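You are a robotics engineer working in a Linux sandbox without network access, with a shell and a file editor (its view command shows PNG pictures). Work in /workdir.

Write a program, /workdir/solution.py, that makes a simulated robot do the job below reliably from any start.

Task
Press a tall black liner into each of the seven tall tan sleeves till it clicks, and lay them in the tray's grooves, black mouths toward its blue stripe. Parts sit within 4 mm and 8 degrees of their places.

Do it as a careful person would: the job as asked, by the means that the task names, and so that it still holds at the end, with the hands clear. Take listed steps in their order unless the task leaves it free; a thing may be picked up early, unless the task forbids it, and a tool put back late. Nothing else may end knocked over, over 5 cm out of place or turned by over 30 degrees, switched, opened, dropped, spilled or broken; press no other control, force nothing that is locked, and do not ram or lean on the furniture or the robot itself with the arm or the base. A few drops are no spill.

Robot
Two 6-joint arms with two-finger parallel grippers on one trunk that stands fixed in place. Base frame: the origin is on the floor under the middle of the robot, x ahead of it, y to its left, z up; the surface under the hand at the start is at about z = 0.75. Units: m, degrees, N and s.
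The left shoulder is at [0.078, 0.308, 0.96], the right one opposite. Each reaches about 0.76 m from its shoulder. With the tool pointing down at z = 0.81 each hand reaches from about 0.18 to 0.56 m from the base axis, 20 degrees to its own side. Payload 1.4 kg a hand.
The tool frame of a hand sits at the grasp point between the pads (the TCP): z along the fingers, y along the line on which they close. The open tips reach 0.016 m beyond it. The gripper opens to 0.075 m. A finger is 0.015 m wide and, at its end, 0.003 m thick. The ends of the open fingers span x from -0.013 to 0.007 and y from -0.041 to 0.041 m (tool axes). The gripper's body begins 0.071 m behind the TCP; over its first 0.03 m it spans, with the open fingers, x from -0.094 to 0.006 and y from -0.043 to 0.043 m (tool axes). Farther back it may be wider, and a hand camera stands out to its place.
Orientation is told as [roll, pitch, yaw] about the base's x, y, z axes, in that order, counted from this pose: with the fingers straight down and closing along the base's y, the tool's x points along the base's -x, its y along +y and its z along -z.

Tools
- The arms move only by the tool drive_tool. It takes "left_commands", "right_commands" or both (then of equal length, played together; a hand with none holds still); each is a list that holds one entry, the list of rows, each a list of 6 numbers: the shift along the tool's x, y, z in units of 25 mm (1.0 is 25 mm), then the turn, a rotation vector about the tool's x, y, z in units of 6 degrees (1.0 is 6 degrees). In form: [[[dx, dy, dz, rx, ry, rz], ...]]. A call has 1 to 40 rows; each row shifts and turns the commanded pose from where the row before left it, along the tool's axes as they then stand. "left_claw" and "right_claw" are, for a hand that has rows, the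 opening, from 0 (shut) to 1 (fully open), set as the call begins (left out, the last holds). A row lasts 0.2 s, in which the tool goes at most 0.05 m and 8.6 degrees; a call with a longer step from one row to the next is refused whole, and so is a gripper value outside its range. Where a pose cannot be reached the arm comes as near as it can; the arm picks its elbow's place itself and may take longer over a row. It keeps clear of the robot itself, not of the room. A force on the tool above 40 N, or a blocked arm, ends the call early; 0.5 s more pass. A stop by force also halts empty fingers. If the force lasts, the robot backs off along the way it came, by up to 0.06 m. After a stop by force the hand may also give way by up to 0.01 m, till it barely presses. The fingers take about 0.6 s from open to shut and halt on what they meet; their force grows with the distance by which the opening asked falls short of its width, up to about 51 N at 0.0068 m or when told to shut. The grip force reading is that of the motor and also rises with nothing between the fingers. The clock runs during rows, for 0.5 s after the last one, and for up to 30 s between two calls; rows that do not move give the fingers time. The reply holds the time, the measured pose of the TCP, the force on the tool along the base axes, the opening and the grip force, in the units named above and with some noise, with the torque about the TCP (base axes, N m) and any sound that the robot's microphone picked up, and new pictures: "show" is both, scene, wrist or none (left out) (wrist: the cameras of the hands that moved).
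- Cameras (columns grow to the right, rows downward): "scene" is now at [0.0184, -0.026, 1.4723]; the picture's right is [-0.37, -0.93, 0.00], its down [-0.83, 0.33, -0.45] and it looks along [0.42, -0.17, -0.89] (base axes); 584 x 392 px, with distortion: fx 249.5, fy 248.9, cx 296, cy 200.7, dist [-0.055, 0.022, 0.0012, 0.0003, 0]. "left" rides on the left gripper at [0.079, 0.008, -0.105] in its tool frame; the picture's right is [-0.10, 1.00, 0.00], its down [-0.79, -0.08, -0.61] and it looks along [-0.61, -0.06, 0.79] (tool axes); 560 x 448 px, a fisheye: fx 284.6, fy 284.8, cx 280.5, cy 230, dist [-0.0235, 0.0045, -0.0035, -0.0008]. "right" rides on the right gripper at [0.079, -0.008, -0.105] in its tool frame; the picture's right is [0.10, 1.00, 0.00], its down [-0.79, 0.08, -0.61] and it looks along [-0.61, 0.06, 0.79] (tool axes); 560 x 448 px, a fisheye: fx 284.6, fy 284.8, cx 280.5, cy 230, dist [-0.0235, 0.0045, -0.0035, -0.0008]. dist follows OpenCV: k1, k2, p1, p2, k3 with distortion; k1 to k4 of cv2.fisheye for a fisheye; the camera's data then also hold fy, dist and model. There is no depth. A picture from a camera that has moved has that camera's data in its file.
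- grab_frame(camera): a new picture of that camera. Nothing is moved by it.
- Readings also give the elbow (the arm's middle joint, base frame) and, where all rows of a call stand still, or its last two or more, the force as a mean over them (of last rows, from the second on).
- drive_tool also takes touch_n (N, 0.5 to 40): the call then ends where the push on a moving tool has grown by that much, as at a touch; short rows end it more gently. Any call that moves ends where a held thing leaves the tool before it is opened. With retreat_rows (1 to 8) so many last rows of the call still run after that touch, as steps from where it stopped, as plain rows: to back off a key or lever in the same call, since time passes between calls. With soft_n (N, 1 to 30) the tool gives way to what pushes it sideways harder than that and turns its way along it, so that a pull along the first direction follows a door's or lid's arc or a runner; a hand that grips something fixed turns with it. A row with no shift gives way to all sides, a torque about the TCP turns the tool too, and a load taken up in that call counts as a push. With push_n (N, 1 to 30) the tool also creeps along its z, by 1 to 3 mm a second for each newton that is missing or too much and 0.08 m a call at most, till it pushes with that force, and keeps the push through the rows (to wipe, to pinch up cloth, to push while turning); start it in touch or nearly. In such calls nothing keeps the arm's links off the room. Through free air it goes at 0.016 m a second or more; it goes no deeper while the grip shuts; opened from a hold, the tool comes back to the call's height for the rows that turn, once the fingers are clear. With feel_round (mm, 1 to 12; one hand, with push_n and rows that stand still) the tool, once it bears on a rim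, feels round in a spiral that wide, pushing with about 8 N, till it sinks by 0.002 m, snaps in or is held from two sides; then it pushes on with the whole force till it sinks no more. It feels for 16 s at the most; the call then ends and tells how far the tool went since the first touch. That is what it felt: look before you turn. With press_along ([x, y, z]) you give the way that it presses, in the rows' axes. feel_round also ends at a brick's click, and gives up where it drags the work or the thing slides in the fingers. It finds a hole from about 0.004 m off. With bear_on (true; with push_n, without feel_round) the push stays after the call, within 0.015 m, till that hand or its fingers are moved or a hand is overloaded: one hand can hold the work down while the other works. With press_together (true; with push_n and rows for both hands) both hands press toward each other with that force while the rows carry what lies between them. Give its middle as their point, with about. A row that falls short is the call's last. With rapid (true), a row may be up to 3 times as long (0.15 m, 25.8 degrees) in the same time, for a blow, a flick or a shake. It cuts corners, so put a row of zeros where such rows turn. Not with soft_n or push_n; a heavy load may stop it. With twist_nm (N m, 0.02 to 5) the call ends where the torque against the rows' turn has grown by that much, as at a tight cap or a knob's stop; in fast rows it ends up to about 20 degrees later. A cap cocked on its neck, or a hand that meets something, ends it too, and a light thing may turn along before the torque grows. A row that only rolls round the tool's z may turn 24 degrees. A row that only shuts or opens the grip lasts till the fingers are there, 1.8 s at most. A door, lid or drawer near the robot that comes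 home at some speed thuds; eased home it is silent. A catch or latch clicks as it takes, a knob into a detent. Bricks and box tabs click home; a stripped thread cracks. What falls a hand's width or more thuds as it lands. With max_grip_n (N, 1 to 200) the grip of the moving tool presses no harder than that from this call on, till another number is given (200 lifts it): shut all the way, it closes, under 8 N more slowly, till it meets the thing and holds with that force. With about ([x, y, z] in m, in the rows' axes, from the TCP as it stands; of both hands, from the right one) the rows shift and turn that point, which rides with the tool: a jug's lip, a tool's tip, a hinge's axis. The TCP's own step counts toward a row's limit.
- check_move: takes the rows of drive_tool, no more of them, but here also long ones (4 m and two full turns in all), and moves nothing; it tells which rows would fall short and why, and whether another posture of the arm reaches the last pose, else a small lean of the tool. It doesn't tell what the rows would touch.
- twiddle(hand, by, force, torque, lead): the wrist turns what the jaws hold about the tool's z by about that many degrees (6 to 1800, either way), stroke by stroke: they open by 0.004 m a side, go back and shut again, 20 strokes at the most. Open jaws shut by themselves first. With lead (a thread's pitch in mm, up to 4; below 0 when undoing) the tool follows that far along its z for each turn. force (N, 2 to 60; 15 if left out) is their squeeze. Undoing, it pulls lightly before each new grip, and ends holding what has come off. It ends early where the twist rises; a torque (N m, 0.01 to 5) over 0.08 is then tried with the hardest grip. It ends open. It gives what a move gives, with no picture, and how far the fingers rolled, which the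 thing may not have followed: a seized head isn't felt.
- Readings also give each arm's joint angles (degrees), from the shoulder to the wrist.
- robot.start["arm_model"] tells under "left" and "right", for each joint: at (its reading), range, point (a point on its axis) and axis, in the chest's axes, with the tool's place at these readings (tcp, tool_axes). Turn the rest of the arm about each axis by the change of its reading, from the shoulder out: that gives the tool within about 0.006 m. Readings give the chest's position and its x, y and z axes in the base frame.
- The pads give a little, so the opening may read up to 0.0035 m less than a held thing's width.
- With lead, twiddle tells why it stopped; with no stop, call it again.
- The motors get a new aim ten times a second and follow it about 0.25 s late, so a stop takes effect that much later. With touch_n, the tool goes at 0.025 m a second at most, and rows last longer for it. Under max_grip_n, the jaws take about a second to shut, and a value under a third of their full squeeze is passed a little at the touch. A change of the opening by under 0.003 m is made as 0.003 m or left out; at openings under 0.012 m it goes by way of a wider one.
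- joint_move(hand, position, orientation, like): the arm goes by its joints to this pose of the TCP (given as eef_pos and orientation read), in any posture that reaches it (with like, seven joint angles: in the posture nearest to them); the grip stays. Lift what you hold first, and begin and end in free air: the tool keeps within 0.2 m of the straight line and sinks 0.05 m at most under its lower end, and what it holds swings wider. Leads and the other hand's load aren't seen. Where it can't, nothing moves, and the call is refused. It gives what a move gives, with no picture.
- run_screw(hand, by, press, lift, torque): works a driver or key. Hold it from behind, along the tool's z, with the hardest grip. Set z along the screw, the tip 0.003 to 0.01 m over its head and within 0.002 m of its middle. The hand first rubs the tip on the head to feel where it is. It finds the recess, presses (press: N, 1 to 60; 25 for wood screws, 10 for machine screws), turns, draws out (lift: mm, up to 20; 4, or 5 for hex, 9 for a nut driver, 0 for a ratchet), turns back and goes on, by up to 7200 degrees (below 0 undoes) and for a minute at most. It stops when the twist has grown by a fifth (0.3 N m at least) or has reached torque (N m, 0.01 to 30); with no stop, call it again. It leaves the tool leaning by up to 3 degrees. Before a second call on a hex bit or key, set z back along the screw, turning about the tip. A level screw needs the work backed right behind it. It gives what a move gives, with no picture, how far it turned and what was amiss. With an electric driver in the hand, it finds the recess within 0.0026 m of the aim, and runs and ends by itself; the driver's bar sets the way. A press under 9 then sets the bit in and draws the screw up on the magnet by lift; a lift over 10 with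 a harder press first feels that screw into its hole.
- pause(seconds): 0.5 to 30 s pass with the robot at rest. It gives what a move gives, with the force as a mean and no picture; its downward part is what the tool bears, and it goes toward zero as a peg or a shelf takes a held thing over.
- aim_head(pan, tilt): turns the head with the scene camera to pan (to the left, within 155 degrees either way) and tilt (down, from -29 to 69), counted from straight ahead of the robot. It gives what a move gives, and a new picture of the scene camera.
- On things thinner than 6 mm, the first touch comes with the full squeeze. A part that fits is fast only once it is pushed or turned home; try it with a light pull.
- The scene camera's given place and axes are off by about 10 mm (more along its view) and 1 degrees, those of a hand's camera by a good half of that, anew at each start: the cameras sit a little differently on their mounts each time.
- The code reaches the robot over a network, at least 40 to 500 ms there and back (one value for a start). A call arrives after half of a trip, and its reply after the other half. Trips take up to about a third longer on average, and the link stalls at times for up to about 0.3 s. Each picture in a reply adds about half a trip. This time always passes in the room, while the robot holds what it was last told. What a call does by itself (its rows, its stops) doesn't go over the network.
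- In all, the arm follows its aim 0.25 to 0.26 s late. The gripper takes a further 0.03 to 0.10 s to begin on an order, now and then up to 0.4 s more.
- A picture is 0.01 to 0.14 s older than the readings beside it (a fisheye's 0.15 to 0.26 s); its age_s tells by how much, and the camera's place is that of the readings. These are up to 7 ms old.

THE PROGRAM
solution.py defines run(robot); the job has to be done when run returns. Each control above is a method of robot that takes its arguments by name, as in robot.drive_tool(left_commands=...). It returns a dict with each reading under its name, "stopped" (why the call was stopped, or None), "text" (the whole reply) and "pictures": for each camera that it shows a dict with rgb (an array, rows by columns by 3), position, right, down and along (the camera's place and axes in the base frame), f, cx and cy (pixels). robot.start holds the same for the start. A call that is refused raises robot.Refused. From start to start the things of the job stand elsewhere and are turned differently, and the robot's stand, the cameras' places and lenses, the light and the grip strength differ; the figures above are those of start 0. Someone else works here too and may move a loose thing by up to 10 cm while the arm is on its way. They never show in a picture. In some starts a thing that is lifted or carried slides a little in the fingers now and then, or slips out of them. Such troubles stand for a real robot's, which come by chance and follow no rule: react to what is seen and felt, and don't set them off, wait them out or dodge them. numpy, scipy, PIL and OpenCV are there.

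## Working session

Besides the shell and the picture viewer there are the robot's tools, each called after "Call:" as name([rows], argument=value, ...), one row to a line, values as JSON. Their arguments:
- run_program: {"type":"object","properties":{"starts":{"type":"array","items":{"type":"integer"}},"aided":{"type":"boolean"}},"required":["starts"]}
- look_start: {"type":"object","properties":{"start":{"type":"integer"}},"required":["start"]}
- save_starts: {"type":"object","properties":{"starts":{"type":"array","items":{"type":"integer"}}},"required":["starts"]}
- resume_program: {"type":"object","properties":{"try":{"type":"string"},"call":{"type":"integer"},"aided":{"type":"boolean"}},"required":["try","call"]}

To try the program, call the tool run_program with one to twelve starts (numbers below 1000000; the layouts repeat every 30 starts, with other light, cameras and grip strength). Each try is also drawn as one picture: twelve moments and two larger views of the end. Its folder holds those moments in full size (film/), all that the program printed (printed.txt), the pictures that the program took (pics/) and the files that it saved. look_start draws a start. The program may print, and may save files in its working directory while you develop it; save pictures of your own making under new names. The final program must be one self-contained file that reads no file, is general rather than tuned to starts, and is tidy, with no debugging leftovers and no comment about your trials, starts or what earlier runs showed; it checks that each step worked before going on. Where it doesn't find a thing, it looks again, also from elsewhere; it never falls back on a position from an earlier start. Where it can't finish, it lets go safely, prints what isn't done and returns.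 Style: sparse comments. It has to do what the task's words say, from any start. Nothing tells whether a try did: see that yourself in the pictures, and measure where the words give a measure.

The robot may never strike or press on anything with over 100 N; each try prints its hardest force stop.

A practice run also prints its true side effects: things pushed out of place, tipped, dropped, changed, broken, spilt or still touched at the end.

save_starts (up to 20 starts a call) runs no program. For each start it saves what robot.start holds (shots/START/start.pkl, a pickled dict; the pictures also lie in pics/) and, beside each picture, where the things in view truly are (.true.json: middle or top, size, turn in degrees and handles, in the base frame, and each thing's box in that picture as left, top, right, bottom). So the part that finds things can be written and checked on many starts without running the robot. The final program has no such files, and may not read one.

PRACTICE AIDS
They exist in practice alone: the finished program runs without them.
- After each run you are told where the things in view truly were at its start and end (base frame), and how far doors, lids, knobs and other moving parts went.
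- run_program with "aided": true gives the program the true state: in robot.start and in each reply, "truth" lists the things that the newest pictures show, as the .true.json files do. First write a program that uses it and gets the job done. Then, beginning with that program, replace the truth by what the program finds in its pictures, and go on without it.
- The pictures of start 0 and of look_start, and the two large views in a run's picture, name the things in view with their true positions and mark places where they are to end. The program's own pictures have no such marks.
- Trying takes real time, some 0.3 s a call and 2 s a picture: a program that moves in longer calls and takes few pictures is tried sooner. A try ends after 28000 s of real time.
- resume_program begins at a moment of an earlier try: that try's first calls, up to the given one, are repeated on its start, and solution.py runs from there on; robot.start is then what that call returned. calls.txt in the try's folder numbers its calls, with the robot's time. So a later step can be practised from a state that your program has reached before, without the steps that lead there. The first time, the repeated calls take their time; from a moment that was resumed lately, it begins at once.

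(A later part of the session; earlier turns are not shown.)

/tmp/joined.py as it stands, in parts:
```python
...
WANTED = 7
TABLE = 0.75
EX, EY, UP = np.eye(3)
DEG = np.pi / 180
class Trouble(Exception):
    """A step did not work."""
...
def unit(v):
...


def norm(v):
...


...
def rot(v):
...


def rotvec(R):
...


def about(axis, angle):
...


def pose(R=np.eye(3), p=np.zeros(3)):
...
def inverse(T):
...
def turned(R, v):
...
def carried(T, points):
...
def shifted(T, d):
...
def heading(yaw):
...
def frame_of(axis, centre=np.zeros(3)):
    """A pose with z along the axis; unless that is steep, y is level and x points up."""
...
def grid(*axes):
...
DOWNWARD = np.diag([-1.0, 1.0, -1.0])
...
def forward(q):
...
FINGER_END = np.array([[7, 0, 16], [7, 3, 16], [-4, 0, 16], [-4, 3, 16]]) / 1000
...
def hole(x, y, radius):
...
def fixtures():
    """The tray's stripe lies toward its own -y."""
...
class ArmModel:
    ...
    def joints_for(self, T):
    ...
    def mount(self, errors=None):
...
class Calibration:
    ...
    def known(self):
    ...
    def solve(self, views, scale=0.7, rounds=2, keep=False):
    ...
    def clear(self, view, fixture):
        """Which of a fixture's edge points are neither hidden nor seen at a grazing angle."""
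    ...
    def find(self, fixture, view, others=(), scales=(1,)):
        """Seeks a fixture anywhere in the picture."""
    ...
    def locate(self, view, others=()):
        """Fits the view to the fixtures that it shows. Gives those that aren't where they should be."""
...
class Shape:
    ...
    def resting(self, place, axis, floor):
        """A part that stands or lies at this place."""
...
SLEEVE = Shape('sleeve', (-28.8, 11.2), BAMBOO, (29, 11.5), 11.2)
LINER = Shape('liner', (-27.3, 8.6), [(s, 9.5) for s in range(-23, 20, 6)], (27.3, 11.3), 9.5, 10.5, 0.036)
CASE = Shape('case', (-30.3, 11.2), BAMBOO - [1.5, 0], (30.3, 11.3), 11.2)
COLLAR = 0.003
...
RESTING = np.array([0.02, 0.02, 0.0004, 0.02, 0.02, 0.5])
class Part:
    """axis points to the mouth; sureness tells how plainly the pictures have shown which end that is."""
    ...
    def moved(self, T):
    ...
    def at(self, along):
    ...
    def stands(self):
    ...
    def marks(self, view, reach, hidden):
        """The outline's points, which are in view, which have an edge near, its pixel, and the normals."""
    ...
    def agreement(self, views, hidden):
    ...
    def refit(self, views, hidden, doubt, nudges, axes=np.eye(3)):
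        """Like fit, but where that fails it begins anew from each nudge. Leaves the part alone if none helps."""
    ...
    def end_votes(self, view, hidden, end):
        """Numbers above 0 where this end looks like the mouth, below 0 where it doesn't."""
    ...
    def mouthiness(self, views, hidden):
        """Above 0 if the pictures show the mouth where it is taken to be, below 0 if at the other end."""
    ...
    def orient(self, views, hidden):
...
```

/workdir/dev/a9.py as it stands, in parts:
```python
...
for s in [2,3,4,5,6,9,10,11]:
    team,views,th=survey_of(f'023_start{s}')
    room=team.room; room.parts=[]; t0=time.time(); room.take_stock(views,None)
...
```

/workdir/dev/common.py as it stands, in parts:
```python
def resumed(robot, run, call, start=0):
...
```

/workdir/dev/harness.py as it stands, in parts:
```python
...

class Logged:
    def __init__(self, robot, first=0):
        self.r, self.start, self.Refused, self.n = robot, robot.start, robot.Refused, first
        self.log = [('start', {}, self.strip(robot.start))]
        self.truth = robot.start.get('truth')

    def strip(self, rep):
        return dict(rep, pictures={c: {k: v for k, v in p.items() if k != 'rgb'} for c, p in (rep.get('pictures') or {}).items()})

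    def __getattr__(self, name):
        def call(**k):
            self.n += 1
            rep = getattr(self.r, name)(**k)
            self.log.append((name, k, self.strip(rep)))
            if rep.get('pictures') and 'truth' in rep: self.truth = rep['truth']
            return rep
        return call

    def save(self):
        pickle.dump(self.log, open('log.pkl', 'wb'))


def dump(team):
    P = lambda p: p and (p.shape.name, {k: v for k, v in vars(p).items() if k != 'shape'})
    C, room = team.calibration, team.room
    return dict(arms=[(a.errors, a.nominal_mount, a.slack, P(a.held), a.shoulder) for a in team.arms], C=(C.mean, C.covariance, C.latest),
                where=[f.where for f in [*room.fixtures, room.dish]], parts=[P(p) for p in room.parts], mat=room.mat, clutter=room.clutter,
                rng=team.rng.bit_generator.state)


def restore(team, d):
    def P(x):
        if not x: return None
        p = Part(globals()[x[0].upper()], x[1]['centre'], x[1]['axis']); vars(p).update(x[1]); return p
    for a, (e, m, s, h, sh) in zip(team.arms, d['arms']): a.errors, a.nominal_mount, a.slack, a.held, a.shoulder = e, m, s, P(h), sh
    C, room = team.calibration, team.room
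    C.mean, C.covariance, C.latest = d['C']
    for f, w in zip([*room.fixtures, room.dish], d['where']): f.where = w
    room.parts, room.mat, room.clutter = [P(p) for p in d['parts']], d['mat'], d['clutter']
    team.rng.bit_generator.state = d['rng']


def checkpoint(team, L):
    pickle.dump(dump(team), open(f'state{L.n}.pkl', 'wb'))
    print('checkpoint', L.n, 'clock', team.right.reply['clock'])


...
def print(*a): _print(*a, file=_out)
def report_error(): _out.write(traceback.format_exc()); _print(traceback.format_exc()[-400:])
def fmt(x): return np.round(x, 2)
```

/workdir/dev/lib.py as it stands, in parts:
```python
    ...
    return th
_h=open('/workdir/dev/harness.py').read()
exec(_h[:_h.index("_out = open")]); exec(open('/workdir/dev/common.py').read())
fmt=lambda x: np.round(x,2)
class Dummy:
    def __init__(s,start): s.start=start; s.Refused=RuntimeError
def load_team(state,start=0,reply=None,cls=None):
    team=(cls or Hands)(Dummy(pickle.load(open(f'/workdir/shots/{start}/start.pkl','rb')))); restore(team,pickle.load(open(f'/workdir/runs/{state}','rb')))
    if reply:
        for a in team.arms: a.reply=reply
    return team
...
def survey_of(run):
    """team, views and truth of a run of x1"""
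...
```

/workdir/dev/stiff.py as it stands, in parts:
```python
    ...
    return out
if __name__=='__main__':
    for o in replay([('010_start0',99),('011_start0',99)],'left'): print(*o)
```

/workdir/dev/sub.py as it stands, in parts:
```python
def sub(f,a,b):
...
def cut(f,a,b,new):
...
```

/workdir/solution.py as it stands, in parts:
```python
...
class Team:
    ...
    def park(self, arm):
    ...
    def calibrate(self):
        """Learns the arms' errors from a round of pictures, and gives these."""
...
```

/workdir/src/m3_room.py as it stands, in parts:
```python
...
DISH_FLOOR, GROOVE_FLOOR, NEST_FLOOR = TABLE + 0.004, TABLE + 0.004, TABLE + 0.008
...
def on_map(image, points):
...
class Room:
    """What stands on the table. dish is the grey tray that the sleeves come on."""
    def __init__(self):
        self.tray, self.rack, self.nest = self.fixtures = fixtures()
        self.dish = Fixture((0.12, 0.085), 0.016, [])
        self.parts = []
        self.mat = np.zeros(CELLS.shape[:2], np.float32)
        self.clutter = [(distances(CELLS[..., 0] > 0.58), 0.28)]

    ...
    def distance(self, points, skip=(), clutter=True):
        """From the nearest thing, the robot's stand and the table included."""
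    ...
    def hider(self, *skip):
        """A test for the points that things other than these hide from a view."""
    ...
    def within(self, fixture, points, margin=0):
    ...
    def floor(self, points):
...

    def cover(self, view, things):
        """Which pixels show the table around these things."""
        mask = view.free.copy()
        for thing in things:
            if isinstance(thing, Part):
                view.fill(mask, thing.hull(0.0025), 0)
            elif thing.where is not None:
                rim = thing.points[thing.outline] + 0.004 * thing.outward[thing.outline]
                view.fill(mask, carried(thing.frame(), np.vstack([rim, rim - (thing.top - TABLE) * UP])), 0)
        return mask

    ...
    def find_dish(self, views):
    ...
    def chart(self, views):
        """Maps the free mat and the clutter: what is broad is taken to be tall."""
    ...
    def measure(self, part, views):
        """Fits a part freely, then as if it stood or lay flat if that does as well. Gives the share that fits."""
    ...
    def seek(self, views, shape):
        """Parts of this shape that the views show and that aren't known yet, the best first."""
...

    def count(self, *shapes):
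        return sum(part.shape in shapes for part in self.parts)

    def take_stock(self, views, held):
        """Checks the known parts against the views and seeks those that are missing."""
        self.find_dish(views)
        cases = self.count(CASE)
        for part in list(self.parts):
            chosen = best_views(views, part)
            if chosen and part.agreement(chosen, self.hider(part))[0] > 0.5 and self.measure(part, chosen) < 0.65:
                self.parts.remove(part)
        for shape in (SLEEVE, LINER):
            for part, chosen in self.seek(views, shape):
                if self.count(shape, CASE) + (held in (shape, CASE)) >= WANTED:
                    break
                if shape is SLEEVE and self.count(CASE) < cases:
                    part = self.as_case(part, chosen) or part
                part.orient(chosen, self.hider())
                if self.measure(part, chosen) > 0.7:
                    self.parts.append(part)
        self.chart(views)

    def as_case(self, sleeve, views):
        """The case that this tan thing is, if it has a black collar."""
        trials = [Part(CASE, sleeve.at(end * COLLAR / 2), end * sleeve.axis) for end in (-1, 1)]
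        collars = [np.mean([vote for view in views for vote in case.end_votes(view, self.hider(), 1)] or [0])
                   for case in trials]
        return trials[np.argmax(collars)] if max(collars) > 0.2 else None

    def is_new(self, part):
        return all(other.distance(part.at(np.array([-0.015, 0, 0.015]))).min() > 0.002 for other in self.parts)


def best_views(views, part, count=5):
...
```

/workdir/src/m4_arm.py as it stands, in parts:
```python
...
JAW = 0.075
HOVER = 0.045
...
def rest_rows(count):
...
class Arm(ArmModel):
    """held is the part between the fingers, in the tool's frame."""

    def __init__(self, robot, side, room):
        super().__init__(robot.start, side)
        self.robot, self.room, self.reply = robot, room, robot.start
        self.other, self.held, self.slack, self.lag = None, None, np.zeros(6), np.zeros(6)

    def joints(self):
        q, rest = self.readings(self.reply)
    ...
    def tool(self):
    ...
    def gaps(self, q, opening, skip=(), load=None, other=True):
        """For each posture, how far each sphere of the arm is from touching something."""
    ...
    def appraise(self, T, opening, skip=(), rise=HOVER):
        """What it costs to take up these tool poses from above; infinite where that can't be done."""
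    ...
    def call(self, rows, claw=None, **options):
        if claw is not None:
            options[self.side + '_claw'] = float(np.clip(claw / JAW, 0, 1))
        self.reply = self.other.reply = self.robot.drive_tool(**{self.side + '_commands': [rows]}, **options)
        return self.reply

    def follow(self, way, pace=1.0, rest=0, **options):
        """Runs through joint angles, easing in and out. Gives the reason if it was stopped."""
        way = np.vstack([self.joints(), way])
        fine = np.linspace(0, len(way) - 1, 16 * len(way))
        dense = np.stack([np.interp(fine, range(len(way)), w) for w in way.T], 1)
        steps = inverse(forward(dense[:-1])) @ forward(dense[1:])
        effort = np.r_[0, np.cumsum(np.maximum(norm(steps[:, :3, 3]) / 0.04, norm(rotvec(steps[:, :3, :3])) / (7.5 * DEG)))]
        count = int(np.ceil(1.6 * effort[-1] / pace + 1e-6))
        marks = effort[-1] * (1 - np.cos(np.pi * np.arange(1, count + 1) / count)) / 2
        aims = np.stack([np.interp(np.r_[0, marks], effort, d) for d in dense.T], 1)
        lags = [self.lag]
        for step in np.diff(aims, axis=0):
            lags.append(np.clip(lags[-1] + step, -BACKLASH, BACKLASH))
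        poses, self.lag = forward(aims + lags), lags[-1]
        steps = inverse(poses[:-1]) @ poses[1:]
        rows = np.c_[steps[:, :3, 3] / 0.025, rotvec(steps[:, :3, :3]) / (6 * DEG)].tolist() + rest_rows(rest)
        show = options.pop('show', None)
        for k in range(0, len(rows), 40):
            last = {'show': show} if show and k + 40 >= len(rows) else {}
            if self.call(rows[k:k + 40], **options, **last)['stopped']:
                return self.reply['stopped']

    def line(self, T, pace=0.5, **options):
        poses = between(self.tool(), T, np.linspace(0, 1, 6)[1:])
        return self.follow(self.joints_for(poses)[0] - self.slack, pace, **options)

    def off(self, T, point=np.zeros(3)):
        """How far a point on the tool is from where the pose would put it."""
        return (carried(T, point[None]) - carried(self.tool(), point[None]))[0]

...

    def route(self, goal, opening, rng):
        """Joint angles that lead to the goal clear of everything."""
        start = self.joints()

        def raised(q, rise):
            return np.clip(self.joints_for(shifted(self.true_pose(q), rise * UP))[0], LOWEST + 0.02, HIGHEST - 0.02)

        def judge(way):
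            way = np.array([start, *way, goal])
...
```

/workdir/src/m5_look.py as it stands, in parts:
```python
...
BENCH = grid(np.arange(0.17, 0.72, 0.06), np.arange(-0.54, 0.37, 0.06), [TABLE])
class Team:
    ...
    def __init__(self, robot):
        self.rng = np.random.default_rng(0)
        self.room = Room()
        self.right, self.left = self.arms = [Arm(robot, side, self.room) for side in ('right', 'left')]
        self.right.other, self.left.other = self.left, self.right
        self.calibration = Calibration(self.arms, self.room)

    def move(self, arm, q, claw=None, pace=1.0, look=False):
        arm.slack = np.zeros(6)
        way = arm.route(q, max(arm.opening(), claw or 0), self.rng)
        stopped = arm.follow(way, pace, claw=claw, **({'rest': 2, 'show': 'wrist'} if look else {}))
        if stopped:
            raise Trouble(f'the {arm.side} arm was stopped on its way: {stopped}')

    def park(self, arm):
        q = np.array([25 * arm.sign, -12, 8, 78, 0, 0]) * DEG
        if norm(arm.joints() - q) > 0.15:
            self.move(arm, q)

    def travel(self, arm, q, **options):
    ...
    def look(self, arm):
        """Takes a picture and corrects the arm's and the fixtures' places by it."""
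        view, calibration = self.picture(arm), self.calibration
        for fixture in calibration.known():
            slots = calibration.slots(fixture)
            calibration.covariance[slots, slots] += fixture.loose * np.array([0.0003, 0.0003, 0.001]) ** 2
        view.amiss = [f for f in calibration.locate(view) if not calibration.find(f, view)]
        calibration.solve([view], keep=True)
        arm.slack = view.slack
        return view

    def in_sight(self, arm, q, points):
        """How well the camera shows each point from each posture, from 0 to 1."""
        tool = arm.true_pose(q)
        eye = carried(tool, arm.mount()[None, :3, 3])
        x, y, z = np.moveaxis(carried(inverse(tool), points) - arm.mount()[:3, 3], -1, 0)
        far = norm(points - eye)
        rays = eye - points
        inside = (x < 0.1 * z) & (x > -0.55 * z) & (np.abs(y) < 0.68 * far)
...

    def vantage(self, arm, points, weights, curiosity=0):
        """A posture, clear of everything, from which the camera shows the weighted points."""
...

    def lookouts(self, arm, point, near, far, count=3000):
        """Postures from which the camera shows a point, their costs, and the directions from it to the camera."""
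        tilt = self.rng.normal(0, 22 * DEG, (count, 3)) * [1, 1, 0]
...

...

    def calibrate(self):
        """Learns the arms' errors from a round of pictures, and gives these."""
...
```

```bash
cd /workdir/src; cat > m6_hand.py <<'E'


# ---------------------------------------------------------------- grips and places

SPREADS = 0.012, 0.007
ROLLS = np.array([0, -7, 7, -15, 15, -24, 24, -33, 33]) * DEG
TURNS = np.arange(0, 360, 10) * DEG
TILT = 16 * DEG
REGRASP = 2.5


def side_grip(slant, flip, along, depth):
    """The tool's pose in a part's frame. slant is 0 from the mouth and 90 from the side; with flip 1 the camera
    is on the mouth's side; the fingertips lie at along and reach depth beyond the axis."""
    z = -np.array([np.sin(slant * DEG), 0, np.cos(slant * DEG)])
    R = np.stack([np.cross(flip * EY, z), flip * EY, z], 1)
    tips = FINGER_END[::2] @ R.T
    return pose(R, [-depth - tips[:, 0].min(), 0, along - tips[:, 2].mean()])


def on_pad(grip, points):
    x, _, z = carried(inverse(grip), points).T
    return (x < 0.007) & (z < 0.016) & (x - z > -0.02)


class Grips:
    """Tool poses in a part's frame, what each costs, and the width between the fingers."""

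    def __init__(self, poses, costs, width):
        self.poses, self.costs, self.width = np.array(poses), np.array(costs), width


def grips_for(shape, tight):
    depth = 0.003 if tight else 0.0045 if shape is CASE else 0.0065
    spine, flange = grid([0], [0], np.arange(-0.026, 0.0261, 0.001)), grid([-0.007, 0, 0.007], [0], [0.023, 0.027])
    poses, costs = [], []
    for slant, flip, along in grid([0, 15, 30, 45, 52, 60, 70, 80, 90, 100, 110, 120, 130, 150], [-1, 1], [-0.01, 0.007, 0.016]):
        grip = side_grip(slant, flip, along, depth)
        contact = on_pad(grip, spine).sum()
        if contact > 4 and not (shape is LINER and on_pad(grip, flange).any() and 30 < slant):
            poses.append(grip)
            costs.append(np.exp(-contact / 8) + 15 * abs(along))
    ends = [pose(np.stack([np.cross(flip * UP, -EX), flip * UP, -EX], 1), [0.016 - depth, 0.0015 * flip, 0]) for flip in (-1, 1)]
    return Grips(poses, costs, 2 * shape.waist), Grips(ends, [1.2, 1.2], 2 * shape.half)


def grip_of(held):
    y = np.cross(held.axis, -UP) if abs(held.axis[1]) > 0.7 else EY - held.axis[1] * held.axis
    y = unit(y) * (1 if np.cross(y, held.axis)[2] < 0 else -1)
    return inverse(pose(np.stack([np.cross(y, held.axis), y, held.axis], 1), held.centre))


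def nearest_stance(part, grip, T):
    """The tool pose for this grip whose turn about the part's axis is most like T's."""
    frame = frame_of(part.axis, part.centre)
    M = (inverse(frame) @ T @ inverse(grip))[:2, :2]
    return frame @ pose(about(UP, np.arctan2(M[1, 0] - M[0, 1], M[0, 0] + M[1, 1]))) @ grip


def tipped(T, pivot, angle):
    """Tool poses turned about their own y, through a point."""
    R = rot(angle * T[..., :3, 1])
    return pose(R, pivot - turned(R, pivot)) @ T


class Place:
    """Where a part can go. With a fixture it is given in that one's frame; depth is that of a hole."""

    def __init__(self, part, fixture=None, depth=0):
        self.local, self.fixture, self.depth = part, fixture, depth

    def part(self):
        return self.local.moved(self.fixture.frame() if self.fixture else np.eye(4))


class Planner(Team):
    def rate(self, arm, parts, grips, spread=SPREADS[0], depth=0, rolls=ROLLS):
        """For each of these parts, which all stand or all lie, and each grip: the best stance and its cost."""
        turns = TURNS if parts[0].stands() else rolls
        frames = np.array([frame_of(part.axis, part.centre) for part in parts])
        T = frames[:, None, None] @ pose(about(UP, turns)) @ grips.poses[:, None]
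        opening, skip = min(grips.width + spread, JAW), parts[:1]
        cost = arm.appraise(T, opening, skip) + (not parts[0].stands()) * np.abs(turns)
        steepness = unit(turned(T, arm.mount()[:3, 3]))[..., 2]
        cost += (2 if depth else 0.5) * (1 - steepness)
        if depth:
            ok = np.isfinite(cost) & (np.abs(T[..., 2, 1]) < 0.3)
            entries = self.entries(arm, T[ok], parts[0], depth, opening)
            cost[ok] += entries.min(0, initial=np.inf) / 2 + 2 * np.exp(-arm.joints_for(T[ok])[1] / 0.03)
            cost[~ok] = np.inf
        best = cost.argmin(-1)[..., None]
        return np.take_along_axis(cost, best, -1)[..., 0], np.take_along_axis(T, best[..., None, None], 2)[:, :, 0]

    def entries(self, arm, T, part, depth, opening):
        """The costs of coming into a hole tilted the one way and the other."""
        tip = part.at(-part.shape.half)
        return np.array([arm.appraise(shifted(tipped(T, tip, angle), (depth - 0.006) * UP), opening, rise=0.035)
                         for angle in (-TILT, TILT)])

    def rate_places(self, arm, places, grips):
        cost, T = self.rate(arm, [place.part() for place in places], grips, 0.009, places[0].depth, ROLLS[:3])
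        return cost, T

    def layovers(self, shape, standing):
        """Free places on the mat, those for lying and those for standing, with what each costs."""
        room, lying, upright = self.room, [], []
        points = grid(np.arange(0.24, 0.6, 0.012), np.arange(-0.5, 0.4, 0.012), [TABLE + 0.012])
        space = room.space(points)
        score = np.where(space > 0.026, np.minimum(space, 0.06) - 0.08 * norm(points[:, :2] - room.nest.where[:2]), -np.inf)
        for _ in range(14):
            if np.isinf(score.max()):
                break
            spot = points[np.argmax(score)]
            score[norm(points - spot) < 0.055] = -np.inf
            lying += [shape.resting(spot, axis, TABLE) for axis in heading(TURNS[::2])]
            upright += [shape.resting(spot, UP, TABLE)] * standing
        for parts in (lying, upright):
            space = np.array([room.space(part.at(np.array([-0.02, 0, 0.02]))).min() for part in parts])
            if np.any(space > 0.024):
                yield [part for part, s in zip(parts, space) if s > 0.024], np.exp((0.024 - space[space > 0.024]) / 0.012)

    def detours(self, shape, places):
        """Layovers from which the places can be reached, with the costs of the rest of the way from each."""
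        families = [(arm, grips, grips.costs + self.rate_places(arm, places, grips)[0].min(0))
                    for arm in self.arms for grips in grips_for(shape, False)]
        for parts, cost in self.layovers(shape, shape is SLEEVE):
            onward = np.full(len(parts), 30.0)
            for arm, grips, final in families:
                useful = np.argsort(final)[:min(10, np.isfinite(final).sum())]
                if len(useful):
                    some = Grips(grips.poses[useful], final[useful], grips.width)
                    onward = np.minimum(onward, np.min(self.rate(arm, parts, some, rolls=ROLLS[:1])[0] + some.costs, 1))
            best = np.argsort(onward + cost)[:6 if parts[0].stands() else 50]
            yield [parts[k] for k in best], (onward + cost)[best] + REGRASP

    def ways(self, arm, grips, places, detours):
        """For each grip, the cheapest place or layover that it reaches: cost, place and stance."""
        options = [(places, *self.rate_places(arm, places, grips))]
        for parts, onward in detours:
            cost, T = self.rate(arm, parts, grips, 0.009, rolls=ROLLS[:1])
            options.append(([Place(part) for part in parts], cost + onward[:, None], T))
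        where = [place for option in options for place in option[0]]
        cost, T = (np.concatenate([option[k] for option in options]) for k in (1, 2))
        return [(cost[k, g], where[k], T[k, g]) for g, k in enumerate(cost.argmin(0))]

    def choose(self, parts, places):
        """The part, arm and grip with which one of the places is best reached."""
        detours, plans = list(self.detours(parts[0].shape, places)), []
        for tight, spread in enumerate(SPREADS):
            for arm in self.arms:
                for grips in grips_for(parts[0].shape, tight):
                    rated = [self.rate(arm, [part], grips, spread) for part in parts]
                    cost = np.array([cost[0] + grips.costs + part.failures * self.rng.uniform(0.5, 3, len(grips.costs))
                                     for part, (cost, _) in zip(parts, rated)])
                    useful = np.flatnonzero(np.isfinite(cost.min(0)))
                    if len(useful):
                        ways = self.ways(arm, Grips(grips.poses[useful], 0, grips.width), places, detours)
                        for g, k, (onward, _, _) in zip(useful, cost.argmin(0)[useful], ways):
                            plans.append((cost[k, g] + onward + 3 * tight,
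                                          (arm, parts[k], grips.poses[g], rated[k][1][0, g], grips.width, spread)))
            if plans and min(cost for cost, _ in plans) < 15:
                break
        cost, plan = min(plans, key=lambda plan: plan[0], default=(np.inf, None))
        if np.isinf(cost):
            raise Trouble(f'no {parts[0].shape.name} can be reached')
        return cost, plan
E
cat > m7_job.py <<'E'


# ---------------------------------------------------------------- handling the parts

SQUEEZE = 25
IN_HAND = np.array([0.003, 0.0003, 0.003, 0.02, 0.1, 0.02])
SLIPS = grid([-0.008, 0, 0.008], [0], [-0.008, 0, 0.008], [0], [-0.25, 0, 0.25], [0])
ROLLED = grid([-0.008, 0, 0.008], [-0.008, 0, 0.008], [0], [0], [0], [0])
ENTRY = [(-0.004, 0.005, 1), (-0.004, -0.004, 1), (0.005, -0.007, 1), (0.002, -0.011, 0)]
STIFFNESS = np.array([80, 80, 80, 40, 10, 10])


class Hands(Planner):
    def glance(self, arm):
        """A look that also measures the held part and objects if a fixture has been moved."""
        view = self.look(arm)
        if view.changed:
            raise Trouble('something on the table has been moved')
        if arm.held:
            part = arm.held.moved(view.tool)
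            ok = part.refit([view], self.room.hider(), IN_HAND, SLIPS, view.tool[:3, :3])
            arm.held = part.moved(inverse(view.tool))
            note('held', ok, part.agreement([view], self.room.hider()), arm.held.centre * 1e3, arm.held.axis)
        return view

    def confirm(self, part, view):
        """Measures a part that rests where it is taken to be, and weighs anew which end is its mouth."""
        hidden = self.room.hider(part)
        before = part.centre
        if not part.refit([view], hidden, RESTING, ROLLED):
            note('not confirmed', part.agreement([view], hidden))
            return False
        part.sureness += part.mouthiness([view], hidden)
        note('confirmed', part.shape.name, part.agreement([view], hidden), (part.centre - before) * 1e3, part.mouthiness([view], hidden))
        if part.sureness < 0:
            part.axis, part.sureness = -part.axis, -part.sureness
        return True

    def hover(self, arm, T, claw=None):
        self.travel(arm, arm.joints_for(T)[0], claw=claw, pace=0.7 if arm.held else 1, look=True)
        return self.glance(arm)

    def descend(self, arm, T, below):
        for height in (0.012, 0.004):
            arm.line(shifted(T, height * UP), 0.3)
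        for _ in range(2):
            if norm(arm.off(T)[:2]) > 0.0012:
                arm.line(shifted(T, 0.003 * UP), 0.3)
        arm.line(shifted(T, -below * UP), 0.2)
        note('down', arm.off(T) * 1e3)

    def pick(self, arm, part, grip, T, width, spread):
        opening, above, axis = min(width + spread, JAW), shifted(T, HOVER * UP), part.axis
        wide = min(width + 0.028, JAW)
        roomy = arm.gaps(arm.joints_for(above)[0], wide, other=False).min() > 0.004
        part.failures += 1
        if not self.confirm(part, self.hover(arm, above, wide if roomy else opening)) and part.failures < 3:
            raise Trouble(f'the {part.shape.name} is not where it was')
        T = nearest_stance(part, grip, T)
        if part.axis @ axis < 0 or arm.gaps(arm.joints_for(T)[0], opening, (part,), other=False).min() < -0.002:
            return
        arm.line(shifted(T, 0.03 * UP), claw=opening)
        self.descend(arm, T, 0.0015 * (spread < SPREADS[0]))
        arm.call(rest_rows(2), claw=0, max_grip_n=SQUEEZE)
        note('closed', arm.opening())
        if not -0.004 < arm.opening() - width < 0.005:
            arm.call(rest_rows(2), claw=min(arm.opening() + 0.012, JAW))
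            raise Trouble(f'the {part.shape.name} was missed')
        held = part.moved(inverse(arm.tool()))
        level = np.array([1, 0, 1] if width < 0.04 else [0, 1, 0])
        arm.held = Part(part.shape, held.centre * [1, 0, 1], held.axis * level, True, part.sureness)
        arm.width = arm.opening()
        self.room.parts.remove(part)
        arm.line(shifted(T, HOVER * UP), rest=2, show='wrist')
        self.glance(arm)

    def release(self, arm, part):
        """Lets go, draws back upward and gives the picture from there."""
        arm.held = None
        arm.call(rest_rows(2), claw=arm.width + 0.011)
        self.room.parts.append(part)
        T = arm.tool()
        arm.line(shifted(T, 0.025 * UP), 0.35)
        arm.line(shifted(T, HOVER * UP), claw=arm.width + 0.025, rest=2, show='wrist')
        return self.glance(arm)

    def lay(self, arm, place, T):
        def stance():
            return nearest_stance(place.part(), grip_of(arm.held), T)

        self.hover(arm, shifted(T, 0.035 * UP))
        arm.line(shifted(stance(), 0.014 * UP), 0.4, rest=2, show='wrist')
        self.glance(arm)
        self.descend(arm, stance(), 0.002)
        goal = place.part()
        part = goal.shape.resting(goal.centre, goal.axis, self.room.floor(goal.centre))
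        part.sureness = arm.held.sureness
        if not self.confirm(part, self.release(arm, part)):
            raise Trouble(f'the {part.shape.name} did not stay where it was put')

    def enter(self, arm, place, T):
        """Brings the held part's end into a hole: tilted, against the far wall, and then upright."""
        shape = arm.held.shape
        sign = (-1, 1)[np.argmin(self.entries(arm, T, place.part(), place.depth, arm.width + 0.009))]
        lean = unit(np.cross(sign * T[:3, 1], UP))

        def stance(ahead, height, tilted):
            axis = np.cos(TILT * tilted) * UP + np.sin(TILT * tilted) * lean
            tip = place.part().at(place.depth - shape.half) + ahead * lean + height * UP
            return nearest_stance(Part(shape, tip + shape.half * axis, axis), grip_of(arm.held), T)

        def tip():
            return arm.held.moved(arm.tool()).at(-shape.half) - place.part().at(place.depth - shape.half)

        self.hover(arm, stance(-0.004, 0.028, 1))
        for _ in range(3):
            arm.line(stance(-0.004, 0.011, 1), 0.3, rest=2, show='wrist')
            self.glance(arm)
            poses = [stance(*step) for step in ENTRY] + [stance(0, -place.depth - 0.002, 0)]
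            for _ in range(3):
                arm.line(poses[0], 0.3)
                if norm(arm.off(poses[0])) < 0.0012:
                    break
            trace = [tip()]
            for A, B in zip(poses, poses[1:]):
                arm.line(arm.tool() @ inverse(A) @ B, 0.15)
                trace.append(tip())
            note('entry', *[np.array([lean, np.cross(UP, lean), UP]) @ t * 1e3 for t in trace])
            if tip()[2] < 0.0045 - place.depth:
                return True
            arm.line(shifted(arm.tool(), (0.014 - tip()[2]) * UP), 0.3)
        return False

    def press(self, case):
        """Bears on the collar with both fingertips, ever harder, till the liner snaps in."""
        leans = np.array([0, -10, 10, -20, 20]) * DEG
        touch = np.array([[0.0015 + 0.0055 * np.sign(a), 0, 0.016] for a in leans])
        hands = inverse(pose(about(EY, leans), touch))
        options = pose(p=case.at(CASE.half + 0.001)) @ pose(about(UP, TURNS) @ DOWNWARD)[:, None] @ hands
        costs = np.array([arm.appraise(options, 0.014, (case,)) + np.abs(leans) for arm in self.arms])
        costs += case.failures * self.rng.uniform(0, 1, costs.shape)
        case.failures += 1
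        if np.isinf(costs.min()):
            raise Trouble('the nest cannot be reached from above')
        a, turn, k = np.unravel_index(np.argmin(costs), costs.shape)
        arm, T, before = self.arms[a], options[turn, k], case.centre
        if not self.confirm(case, self.hover(arm, shifted(T, 0.02 * UP), 0.034)) and case.failures < 3:
            raise Trouble('the case is not in the nest')
        arm.call(rest_rows(2), claw=0.014)
        self.descend(arm, shifted(T, (case.centre - before) * [1, 1, 0]), 0.002)
        q = arm.joints()
        tips = carried(forward(q + 1e-6 * np.vstack([np.zeros(6), np.eye(6)])), touch[None, k])[:, 0]
        give, force = -(tips[1:] - tips[0])[:, 2] / 1e-6 / STIFFNESS, 0
        try:
            while force < 44 and 'snap' not in self.sounds:
                force += 4
                arm.run(forward(q + np.outer(np.linspace(force - 4, force, 4), give)))
            note('pressed', force, arm.reply[arm.side + '_ft_force'], self.sounds)
            arm.run(forward(q + np.outer(np.linspace(force, 0, 4 + force // 4), give)))
        finally:
            arm.line(shifted(arm.tool(), 0.025 * UP), 0.4)
        if 'snap' not in self.sounds:
            raise Trouble('the liner did not click')


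# ---------------------------------------------------------------- the job

GROOVES = 0.044 * np.arange(-3, 4)


class Job(Hands):
    def holder(self):
        return next((arm for arm in self.arms if arm.held), None)

    def nested(self):
        nest = self.room.nest.where[:2]
        return next((p for p in self.room.parts if p.stands() and norm(p.centre[:2] - nest) < 0.006), None)

    def seated(self, part):
        local = part.moved(inverse(self.room.tray.frame()))
        return (part.shape is CASE and np.abs(local.centre[0] - GROOVES).min() < 0.003
                and abs(local.centre[1]) < 0.0033 and -local.axis[1] > np.cos(4.5 * DEG))

    def places(self, shape):
        room, nested = self.room, self.nested()
        if shape is CASE:
            height = GROOVE_FLOOR + CASE.bed + 0.004 - room.tray.top
            places = [Place(Part(CASE, [x, -0.0005, height], -EY), room.tray) for x in GROOVES]
            return [p for p in places if all(part.distance(p.part().at(np.linspace(-0.02, 0.02, 5))).min() > 0.013
                                             for part in room.parts if part.shape is not CASE or self.seated(part))]
        if shape is SLEEVE and not nested:
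            return [Place(Part(SLEEVE, (NEST_FLOOR + SLEEVE.half - room.nest.top) * UP, UP), room.nest, 0.01)]
        if shape is LINER and nested and nested.shape is SLEEVE and nested.axis[2] > 0:
            x, y, _ = np.clip(carried(inverse(room.nest.frame()), nested.centre[None])[0] / 2, -0.0008, 0.0008)
            height = NEST_FLOOR + 2 * SLEEVE.half - 0.016 + LINER.half - room.nest.top
            return [Place(Part(LINER, [x, y, height], UP), room.nest, 0.016)]
        return []

    def survey(self):
        """Looks the whole bench over with both hands, and again from elsewhere while parts are missing."""
        room, seen, holder = self.room, np.zeros(len(BENCH)), self.holder()
        arms, views = [arm for arm in self.arms if arm is not holder], []
        for _ in range(3):
            for arm in arms:
                for _ in range(6 // len(arms)):
                    q = self.vantage(arm, BENCH, 0.35 ** seen + 0.01)
                    self.travel(arm, q, claw=JAW, look=True)
                    views.append(self.look(arm))
                    seen += self.in_sight(arm, q, BENCH)
            if room.take_stock(views, holder and holder.held.shape):
                break

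    def deliver(self, arm):
        shape = arm.held.shape
        places, grips = self.places(shape), Grips([grip_of(arm.held)], [0], arm.width)
        detours = list(self.detours(shape, places))
        cost, place, T = self.ways(arm, grips, places * (arm.held.failures == 0), detours)[0]
        note('deliver', cost, place.part().centre * 1e3, place.part().axis, arm.joints_for(T)[0] / DEG)
        if np.isinf(cost):
            raise Trouble(f'no place for the {shape.name}')
        if not place.depth:
            return self.lay(arm, place, T)
        if not self.enter(arm, place, T):
            arm.held.failures = 1
            raise Trouble(f'the {shape.name} did not go in')
        if shape is LINER:
            self.room.parts.remove(self.nested())
            self.sounds.clear()
            self.room.cases += 1
        part = (CASE if shape is LINER else SLEEVE).resting(self.room.nest.where, UP, NEST_FLOOR)
        part.sureness = 0.3
        if not self.confirm(part, self.release(arm, part)) or part.axis[2] < 0:
            self.room.parts.remove(part)
            raise Trouble(f'the {shape.name} does not sit in the nest as it should')

    def step(self):
        """Does what is due next; gives False when nothing is left to do."""
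        room, nested = self.room, self.nested()
        if self.holder():
            self.deliver(self.holder())
            return True
        if nested and nested.shape is CASE and 'snap' not in self.sounds:
            self.press(nested)
            return True
        parts = [p for p in room.parts if p.shape is CASE and not self.seated(p)]
        if not parts and nested:
            parts = [p for p in room.parts if p.shape is LINER] if self.places(LINER) else [nested]
        elif not parts:
            parts = [p for p in room.parts if p.shape is SLEEVE]
        if not parts:
            return False
        cost, plan = self.choose(parts, self.places(parts[0].shape))
        note('fetch', cost, plan[0].side, plan[1].shape.name, plan[1].centre * 1e3, plan[1].axis, 'grip', plan[2][:3, 2], plan[2][:3, 3] * 1e3, plan[4], plan[0].joints_for(plan[3])[0] / DEG)
        self.pick(*plan)
        return True
E
cd ../dev; python - <<'E'
from sub import *
sub('m3_room.py', "        self.parts = []\n", "        self.parts, self.cases = [], 0\n")
sub('m3_room.py', """    def cover(self, view, things):""", '''    def space(self, points):
        """How far points lie within the free mat and away from the parts."""
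        return np.min([on_map(self.mat, points)] + [part.distance(points) for part in self.parts], 0)

    def cover(self, view, things):''')
cut('m3_room.py', "    def take_stock", "    def is_new", '''    def take_stock(self, views, held):
        """Checks the known parts against the views and seeks the others. Tells whether all are accounted for."""
        def count(*shapes):
            return sum(part.shape in shapes for part in self.parts) + (held in shapes)

        self.find_dish(views)
        for part in list(self.parts):
            chosen = best_views(views, part)
            if chosen and part.agreement(chosen, self.hider(part))[0] > 0.5 and self.measure(part, chosen) < 0.65:
                self.parts.remove(part)
        for shape in (SLEEVE, LINER):
            for part, chosen in self.seek(views, shape):
                if count(shape, CASE) >= WANTED:
                    break
                if shape is SLEEVE and count(CASE) < self.cases:
                    part = self.as_case(part, chosen) or part
                part.orient(chosen, self.hider())
                if self.measure(part, chosen) > 0.7:
                    self.parts.append(part)
        self.chart(views)
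        return count(SLEEVE, CASE) == count(LINER, CASE) == WANTED

    def as_case(self, sleeve, views):
        """The case that this tan thing is, if it has a black collar."""
        trials = [Part(CASE, sleeve.at(end * COLLAR / 2), end * sleeve.axis) for end in (-1, 1)]
        collars = [np.mean([vote for view in views for vote in case.end_votes(view, self.hider(), 1)] or [0])
                   for case in trials]
        return trials[np.argmax(collars)] if max(collars) > 0.2 else None

''')
cut('m3_room.py', "    def count(self, *shapes):", "    def take_stock", "")
sub('m4_arm.py', "    def __init__(self, robot, side, room):", "    def __init__(self, robot, side, room, sounds):")
sub('m4_arm.py', "self.robot, self.room, self.reply = robot, room, robot.start", "self.robot, self.room, self.sounds, self.reply = robot, room, sounds, robot.start")
sub('m4_arm.py', '''"""held is the part between the fingers, in the tool's frame."""''', '''"""held is the part between the fingers, in the tool's frame, and width the opening with which it was taken."""''')
sub('m4_arm.py', "self.other, self.held, self.slack, self.lag = None, None, np.zeros(6), np.zeros(6)", "self.other, self.held, self.width = None, None, 0\n        self.slack, self.lag = np.zeros((2, 6))")
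cut('m4_arm.py', "        self.reply = self.other.reply =", "    def follow", '''        self.reply = self.other.reply = self.robot.drive_tool(**{self.side + '_commands': [rows]}, **options)
        self.sounds.update(str(self.reply.get('heard', '')).replace(',', ' ').split())
        for arm in (self, self.other):
            if arm.held and arm.opening() < arm.width - 0.006:
                name, arm.held = arm.held.shape.name, None
                raise Trouble(f'the {name} slipped out of the {arm.side} hand')
        if self.reply['stopped']:
            raise Trouble(f'the {self.side} arm was stopped: {self.reply["stopped"]}')

    def run(self, poses, rest=0, show='none', **options):
        """Moves the commanded pose by the steps between these poses."""
        steps = inverse(poses[:-1]) @ poses[1:]
        rows = np.c_[steps[:, :3, 3] / 0.025, rotvec(steps[:, :3, :3]) / (6 * DEG)].tolist() + rest_rows(rest)
        for k in range(0, len(rows), 40):
            self.call(rows[k:k + 40], show=show if k + 40 >= len(rows) else 'none', **options)

''')
sub('m4_arm.py', "def follow(self, way, pace=1.0, rest=0, **options):", "def follow(self, way, pace=1.0, **options):")
sub('m4_arm.py', '"""Runs through joint angles, easing in and out. Gives the reason if it was stopped."""', '"""Runs through joint angles, easing in and out and making up for the joints\' play."""')
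cut('m4_arm.py', "        poses, self.lag = forward(aims + lags), lags[-1]", "    def line(", """        self.lag = lags[-1]
        self.run(forward(aims + lags), **options)

""")
sub('m4_arm.py', "        return self.follow(self.joints_for(poses)[0]", "        self.follow(self.joints_for(poses)[0]")
cut('m4_arm.py', "    def off(self", "    def route", '''    def off(self, T):
        return T[:3, 3] - self.tool()[:3, 3]

''')
sub('m5_look.py', """        self.room = Room()
        self.right, self.left = self.arms = [Arm(robot, side, self.room) for side in ('right', 'left')]""", """        self.room, self.sounds = Room(), set()
        self.right, self.left = self.arms = [Arm(robot, side, self.room, self.sounds) for side in ('right', 'left')]""")
cut('m5_look.py', "        stopped = arm.follow(way", "    def park", """        arm.follow(way, pace, claw=claw, **({'rest': 2, 'show': 'wrist'} if look else {}))

""")
cut('m5_look.py', "        view.amiss = [f for", "    def in_sight", '''        frames = {f: f.frame() for f in calibration.known()}
        riders = [part for part in self.room.parts if self.room.within(self.room.tray, part.centre)]
        lost = [f for f in calibration.locate(view) if not calibration.find(f, view)]
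        calibration.solve([view], keep=True)
        arm.slack = view.slack
        view.changed = lost + [f for f, T in frames.items() if np.abs((f.frame() - T)[:3] * [0.1, 0.1, 0, 1]).max() > 0.004]
        for part in riders:
            ridden = part.moved(self.room.tray.frame() @ inverse(frames[self.room.tray]))
            part.centre, part.axis = ridden.centre, ridden.axis
        note('look', arm.side, {self.room.fixtures.index(f): int(m[0].sum()) for f, m in view.marks.items()}, view.slack / DEG, 'lost' * len(lost))
        return view

''')
cut('m5_look.py', "    def lookouts", "    def calibrate", "")
sub('m6_hand.py', '''        cost, T = self.rate(arm, [place.part() for place in places], grips, 0.009, places[0].depth, ROLLS[:3])
        return cost, T
''', '''        if not places:
            return np.zeros((0, len(grips.poses))), np.zeros((0, len(grips.poses), 4, 4))
        return self.rate(arm, [place.part() for place in places], grips, 0.009, places[0].depth, ROLLS[:3])
''')
sub('m6_hand.py', "self.rate_places(arm, places, grips)[0].min(0))", "self.rate_places(arm, places, grips)[0].min(0, initial=np.inf))")
sub('/workdir/dev/harness.py', "def fmt(x)", """def note(*a):
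    print(f'[{_L[0].n if _L else 0}]', *[np.round(x, 2).tolist() if isinstance(x, (float, np.ndarray, tuple)) else x for x in a])
def fmt(x)""")
sub('/workdir/dev/harness.py', "class Logged:\n    def __init__(self, robot, first=0):\n", "_L = []\nclass Logged:\n    def __init__(self, robot, first=0):\n        _L[:] = [self]\n")
sub('/workdir/dev/harness.py', "rng=team.rng.bit_generator.state)", "rng=team.rng.bit_generator.state, more=([(a.width, a.lag) for a in team.arms], room.cases, set(team.sounds)))")
sub('/workdir/dev/harness.py', "    team.rng.bit_generator.state = d['rng']\n", """    team.rng.bit_generator.state = d['rng']
    if 'more' in d:
        for a, (w, l) in zip(team.arms, d['more'][0]): a.width, a.lag = w, l
        room.cases = d['more'][1]; team.sounds.update(d['more'][2])
""")
sub('/workdir/dev/harness.py', "    print('checkpoint', L.n, 'clock', team.right.reply['clock'])\n", "")
sub('/workdir/dev/lib.py', "fmt=lambda x: np.round(x,2)", "fmt=lambda x: np.round(x,2)\nVERBOSE=[0]\ndef note(*a):\n    if VERBOSE[0]: print(*[np.round(x, 2).tolist() if isinstance(x, (float, np.ndarray, tuple)) else x for x in a])")
E
sed -i 's/Hands(/Job(/; s/cls or Hands/cls or Job/' lib.py common.py x1.py
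cat > p1.py <<'E'
from lib import *
def gname(g):
    if abs(g[2,1])>.7: return 'end'
    return f'{np.degrees(np.arctan2(-g[0,2],-g[2,2])):.0f}{"+" if g[1,1]>0 else "-"}{(g[:3,3]+g[:3,:3]@[.0015,0,.016])[2]*1e3:.0f}'
def rehearse(team):
    """plays the job through with perfect moves"""
    room=team.room; out=[]
    def pick(arm,part,grip,T,width,spread):
        arm.held=part.moved(inverse(T)); arm.width=width; room.parts.remove(part); out.append(f'{part.shape.name[0].upper()}{arm.side[0]}{gname(grip)}{"T" if spread<.01 else ""}')
    def lay(arm,place,T):
        g=place.part(); room.parts.append(g.shape.resting(g.centre,g.axis,room.floor(g.centre))); arm.held=None; out.append('>G |' if place.fixture else '>s' if g.stands() else '>m')
    def release(arm,part): room.parts.append(part); arm.held=None; out.append('>N')
    team.pick,team.lay,team.release=pick,lay,release
    team.enter=lambda *a:True; team.confirm=lambda *a:True; team.press=lambda c:team.sounds.add('snap')
    try:
        for _ in range(110):
            if not team.step(): break
    except Trouble as t: out.append(f'!! {t} '+str([(fmt(p.centre[:2]),fmt(p.axis)) for p in room.parts if p.shape is not CASE][:8]))
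    return ' '.join(out).replace(' >','>')
if __name__=='__main__':
  for s in sys.argv[1:]:
    team,views,th=survey_of(f'023_start{s}')
    room=team.room; room.parts=[]; room.take_stock(views,None); t0=time.time()
    print(s,rehearse(team),round(time.time()-t0),flush=True)
E
(python p1.py 2 3 > /tmp/o1 2>&1 &  python p1.py 4 6 > /tmp/o2 2>&1; wait); cat /tmp/o1 /tmp/o2
```

```text
2 Sl30+7>N Lr52+7>N Cl60-7>m Cl110+7>G | Sl30+7>N Lr52+7>N Cl60-7>m Cl110+7>G | Sl30+7>N Lr52+7>N Cl60-7>m Cl110+7>G | Sl30+7>N Ll70+7>N Cl45+7>m Cr110+7>G | Sl30+7>N Lr100-7>m Ll52+7>N Cr60-7>m Cr110+7>G | Sl45+7>N Lr80--10>m Ll52+7>N Cr60-7>m Cr110+7>G | Sl45+7>N Lrend>m Ll52+7>N Cl60-7>m Cl110+7>G | 116
3 Sr30+7>N Lr52+7>N Cl60-7>G | Sr30+7>N Lr52+7>N Cl60-7>G | Sr30+7>N Lr52+7>N Cl60-7>G | Sr45+16>N Lr52+7>N Cr60-7>m Cr110+7>G | Sr45+16>N Lr110+7>m Lr52+7>N Cr60-7>m Cr110+7>G | Sr45-7>N Ll60+7>m Lr52+7>N Cr60-7>m Cr110+7>G | Sr45-7>N Lr100--10>m Lr52+7>N Cr60-7>m Cr100+7>G | 74
4 Sl30+7>N Lr52+7>N Cl60-7>G | Sl30+7>N Lr52+7>N Cl60-7>G | Sl30+7>N Ll52+7>N Cl60-7>G | Sl30+7>N Lr52+7>N Cl60-7>G | Sl30+7>N Lr110-7>m Ll52+7>N Cl60-7>G | Sl45+7>N Lr100+16>m Ll52+7>N Cl60-7>G | Sl45+7>N Lrend>m Ll52+7>N Cr60-7>G | 99
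6 Sl30+7>N Ll52+7>N Cr45+7>G | Sl45+16>N Lr60+7>N Cr45+7>G | Sl30+7>N Lr60+7>N Cl45+7>G | Sl30+7>N Lr45+-10>N Cl45+7>G | Sl30+7>N Lr80--10>m Ll52+7>N Cl45+7>G | Sl45+7>N Lr130--10>m Ll52+7>N Cl52+7>G | Sl45+7>N Lr130--10>m Ll52+7>N Cr60-16>G | 78
```

```bash
cd /workdir; cat >> src/m7_job.py <<'E'

    def finished(self):
        return sum(self.seated(part) for part in self.room.parts)

    def back_off(self):
        for arm in self.arms:
            if arm.tool()[2, 3] < TABLE + 0.11:
                arm.line(shifted(arm.tool(), 0.04 * UP), 0.4)

    def work(self):
        troubles, unsure = 0, not self.room.take_stock(self.calibrate(), None)
        self.go_on(unsure)

    def go_on(self, unsure):
        troubles = 0
        for _ in range(200):
            try:
                if unsure:
                    self.back_off()
                    self.survey()
                    if self.finished() == WANTED:
                        return
                unsure = not self.step()
                troubles += unsure
            except Trouble as trouble:
                print(f'{trouble}; looking again')
                troubles, unsure = troubles + 1, True
            if troubles > 12:
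                return
E
cat > dev/x10.py <<'E'


def spy(team, L):
    """prints what the truth says of each part that has moved"""
    step, last = team.step, []
    def report():
        for t in L.truth or []:
            if ('tall' in t['name'] or 'tray' in t['name'] or 'rack' in t['name']) and not any(u['name'] == t['name'] and norm(np.subtract(u['centre'], t['centre'])) < 0.0025 for u in last):
                if last: print('      truth', t['name'][-6:], t['centre'], 'tilt', t['tilt'], 'yaw', t['yaw'])
                new.append(t)
    def spied():
        global new
        new = []; report(); last.extend(new)
        checkpoint(team, L); print(f'--- step at call {L.n} clock {team.right.reply["clock"]} cpu {time.process_time():.0f}')
        return step()
    team.step = spied
    survey = team.survey
    def surveyed():
        survey()
        print('surveyed', team.room.cases, [(p.shape.name[0], *np.round(p.centre[:2] * 1e3).astype(int).tolist()) for p in team.room.parts])
    team.survey = surveyed


def run(robot):
    if robot.start['clock'] > 0:
        L, team = resumed(robot, *RESUME)
    else:
        L = Logged(robot); team = Job(L)
    spy(team, L)
    try:
        team.go_on(UNSURE) if robot.start['clock'] > 0 else team.work()
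        for arm in team.arms: team.park(arm)
        print('finished', team.finished(), 'calls', L.n, 'clock', team.right.reply['clock'], 'cpu', time.process_time())
    except Exception:
        report_error()
    L.save()
E
cat > mk.sh <<'E'
#!/bin/sh
cd /workdir; cat src/m*.py dev/harness.py dev/common.py dev/$1.py > solution.py
echo "RESUME, UNSURE = ('$2', ${3:-0}, ${4:-0}), ${5:-0}" >> solution.py
python -m py_compile solution.py
E
./mk.sh x10
```

```text
(no output)
```

Call:
run_program(starts=[0], aided=true)

```text
start 0: the program ran to its end; ended at 128 s after 29 calls; force stops 0; side effects: tall sleeve is still touched; picture: runs/024_start0/film.png
truly, at the start (base frame, m): striped grooved tray middle [0.238, -0.129, 0.756], turned -91.0 degrees; tall tan sleeve middle [0.503, 0.184, 0.783], turned -89.0 degrees; tall tan sleeve middle [0.507, 0.13, 0.783], turned -89.0 degrees; tall tan sleeve middle [0.503, 0.076, 0.783], turned -89.0 degrees; tall tan sleeve middle [0.507, 0.022, 0.783], turned -89.0 degrees; tall tan sleeve middle [0.429, 0.022, 0.783], turned -89.0 degrees; tall tan sleeve middle [0.431, 0.165, 0.766], turned -80.0 degrees; tall tan sleeve middle [0.432, 0.101, 0.766], turned -95.0 degrees; tall black liner middle [0.491, -0.065, 0.76], turned -79.0 degrees; tall black liner middle [0.34, -0.117, 0.761], turned -140.0 degrees; tall black liner middle [0.523, -0.35, 0.76], turned -53.0 degrees; tall black liner middle [0.59, -0.346, 0.761], turned -127.0 degrees; tall black liner middle [0.333, -0.219, 0.761], turned -95.0 degrees; tall black liner middle [0.522, -0.139, 0.761], turned -167.0 degrees; tall black liner middle [0.395, -0.449, 0.761], turned -4.0 degrees; liner rack middle [0.44, -0.275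, 0.758], turned -90.0 degrees
truly, at the end (base frame, m): striped grooved tray middle [0.238, -0.129, 0.756], turned -91.0 degrees; tall tan sleeve middle [0.503, 0.184, 0.783], turned -89.0 degrees; tall tan sleeve middle [0.507, 0.13, 0.783], turned -89.0 degrees; tall tan sleeve middle [0.503, 0.076, 0.783], turned -89.0 degrees; tall tan sleeve middle [0.507, 0.022, 0.783], turned -89.0 degrees; tall tan sleeve middle [0.428, 0.023, 0.825], turned -89.0 degrees; tall tan sleeve middle [0.431, 0.165, 0.766], turned -80.0 degrees; tall tan sleeve middle [0.432, 0.101, 0.766], turned -95.0 degrees; tall black liner middle [0.491, -0.065, 0.76], turned -79.0 degrees; tall black liner middle [0.34, -0.117, 0.761], turned -140.0 degrees; tall black liner middle [0.523, -0.35, 0.76], turned -53.0 degrees; tall black liner middle [0.59, -0.346, 0.761], turned -127.0 degrees; tall black liner middle [0.333, -0.219, 0.761], turned -95.0 degrees; tall black liner middle [0.522, -0.139, 0.761], turned -167.0 degrees; tall black liner middle [0.395, -0.449, 0.761], turned -4.0 degrees; grey sleeve tray middle [0.458, 0.102, 0.758], turned -89.0 degrees
epth - 0.006) * UP), opening, rise=0.035)
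                     ~~~~~~~~~~~~^^^^^^^^^^^^^^^^^^^^^^^^^^^^^^^^^^^^^^^^^^^^^^^^^^^^^^^^^^^^^^^^^^^^^^^^^^^
  File "solution.py", line 1117, in appraise
    cost[ok] += np.where(gaps.min(-1, initial=1) > 0, 0.3 * np.log1p(crowding) + 0.3 * crowding.clip(0, 50) ** 0.5, np.inf)
    ~~~~^^^^
TypeError: 'numpy.float64' object does not support item assignment
```

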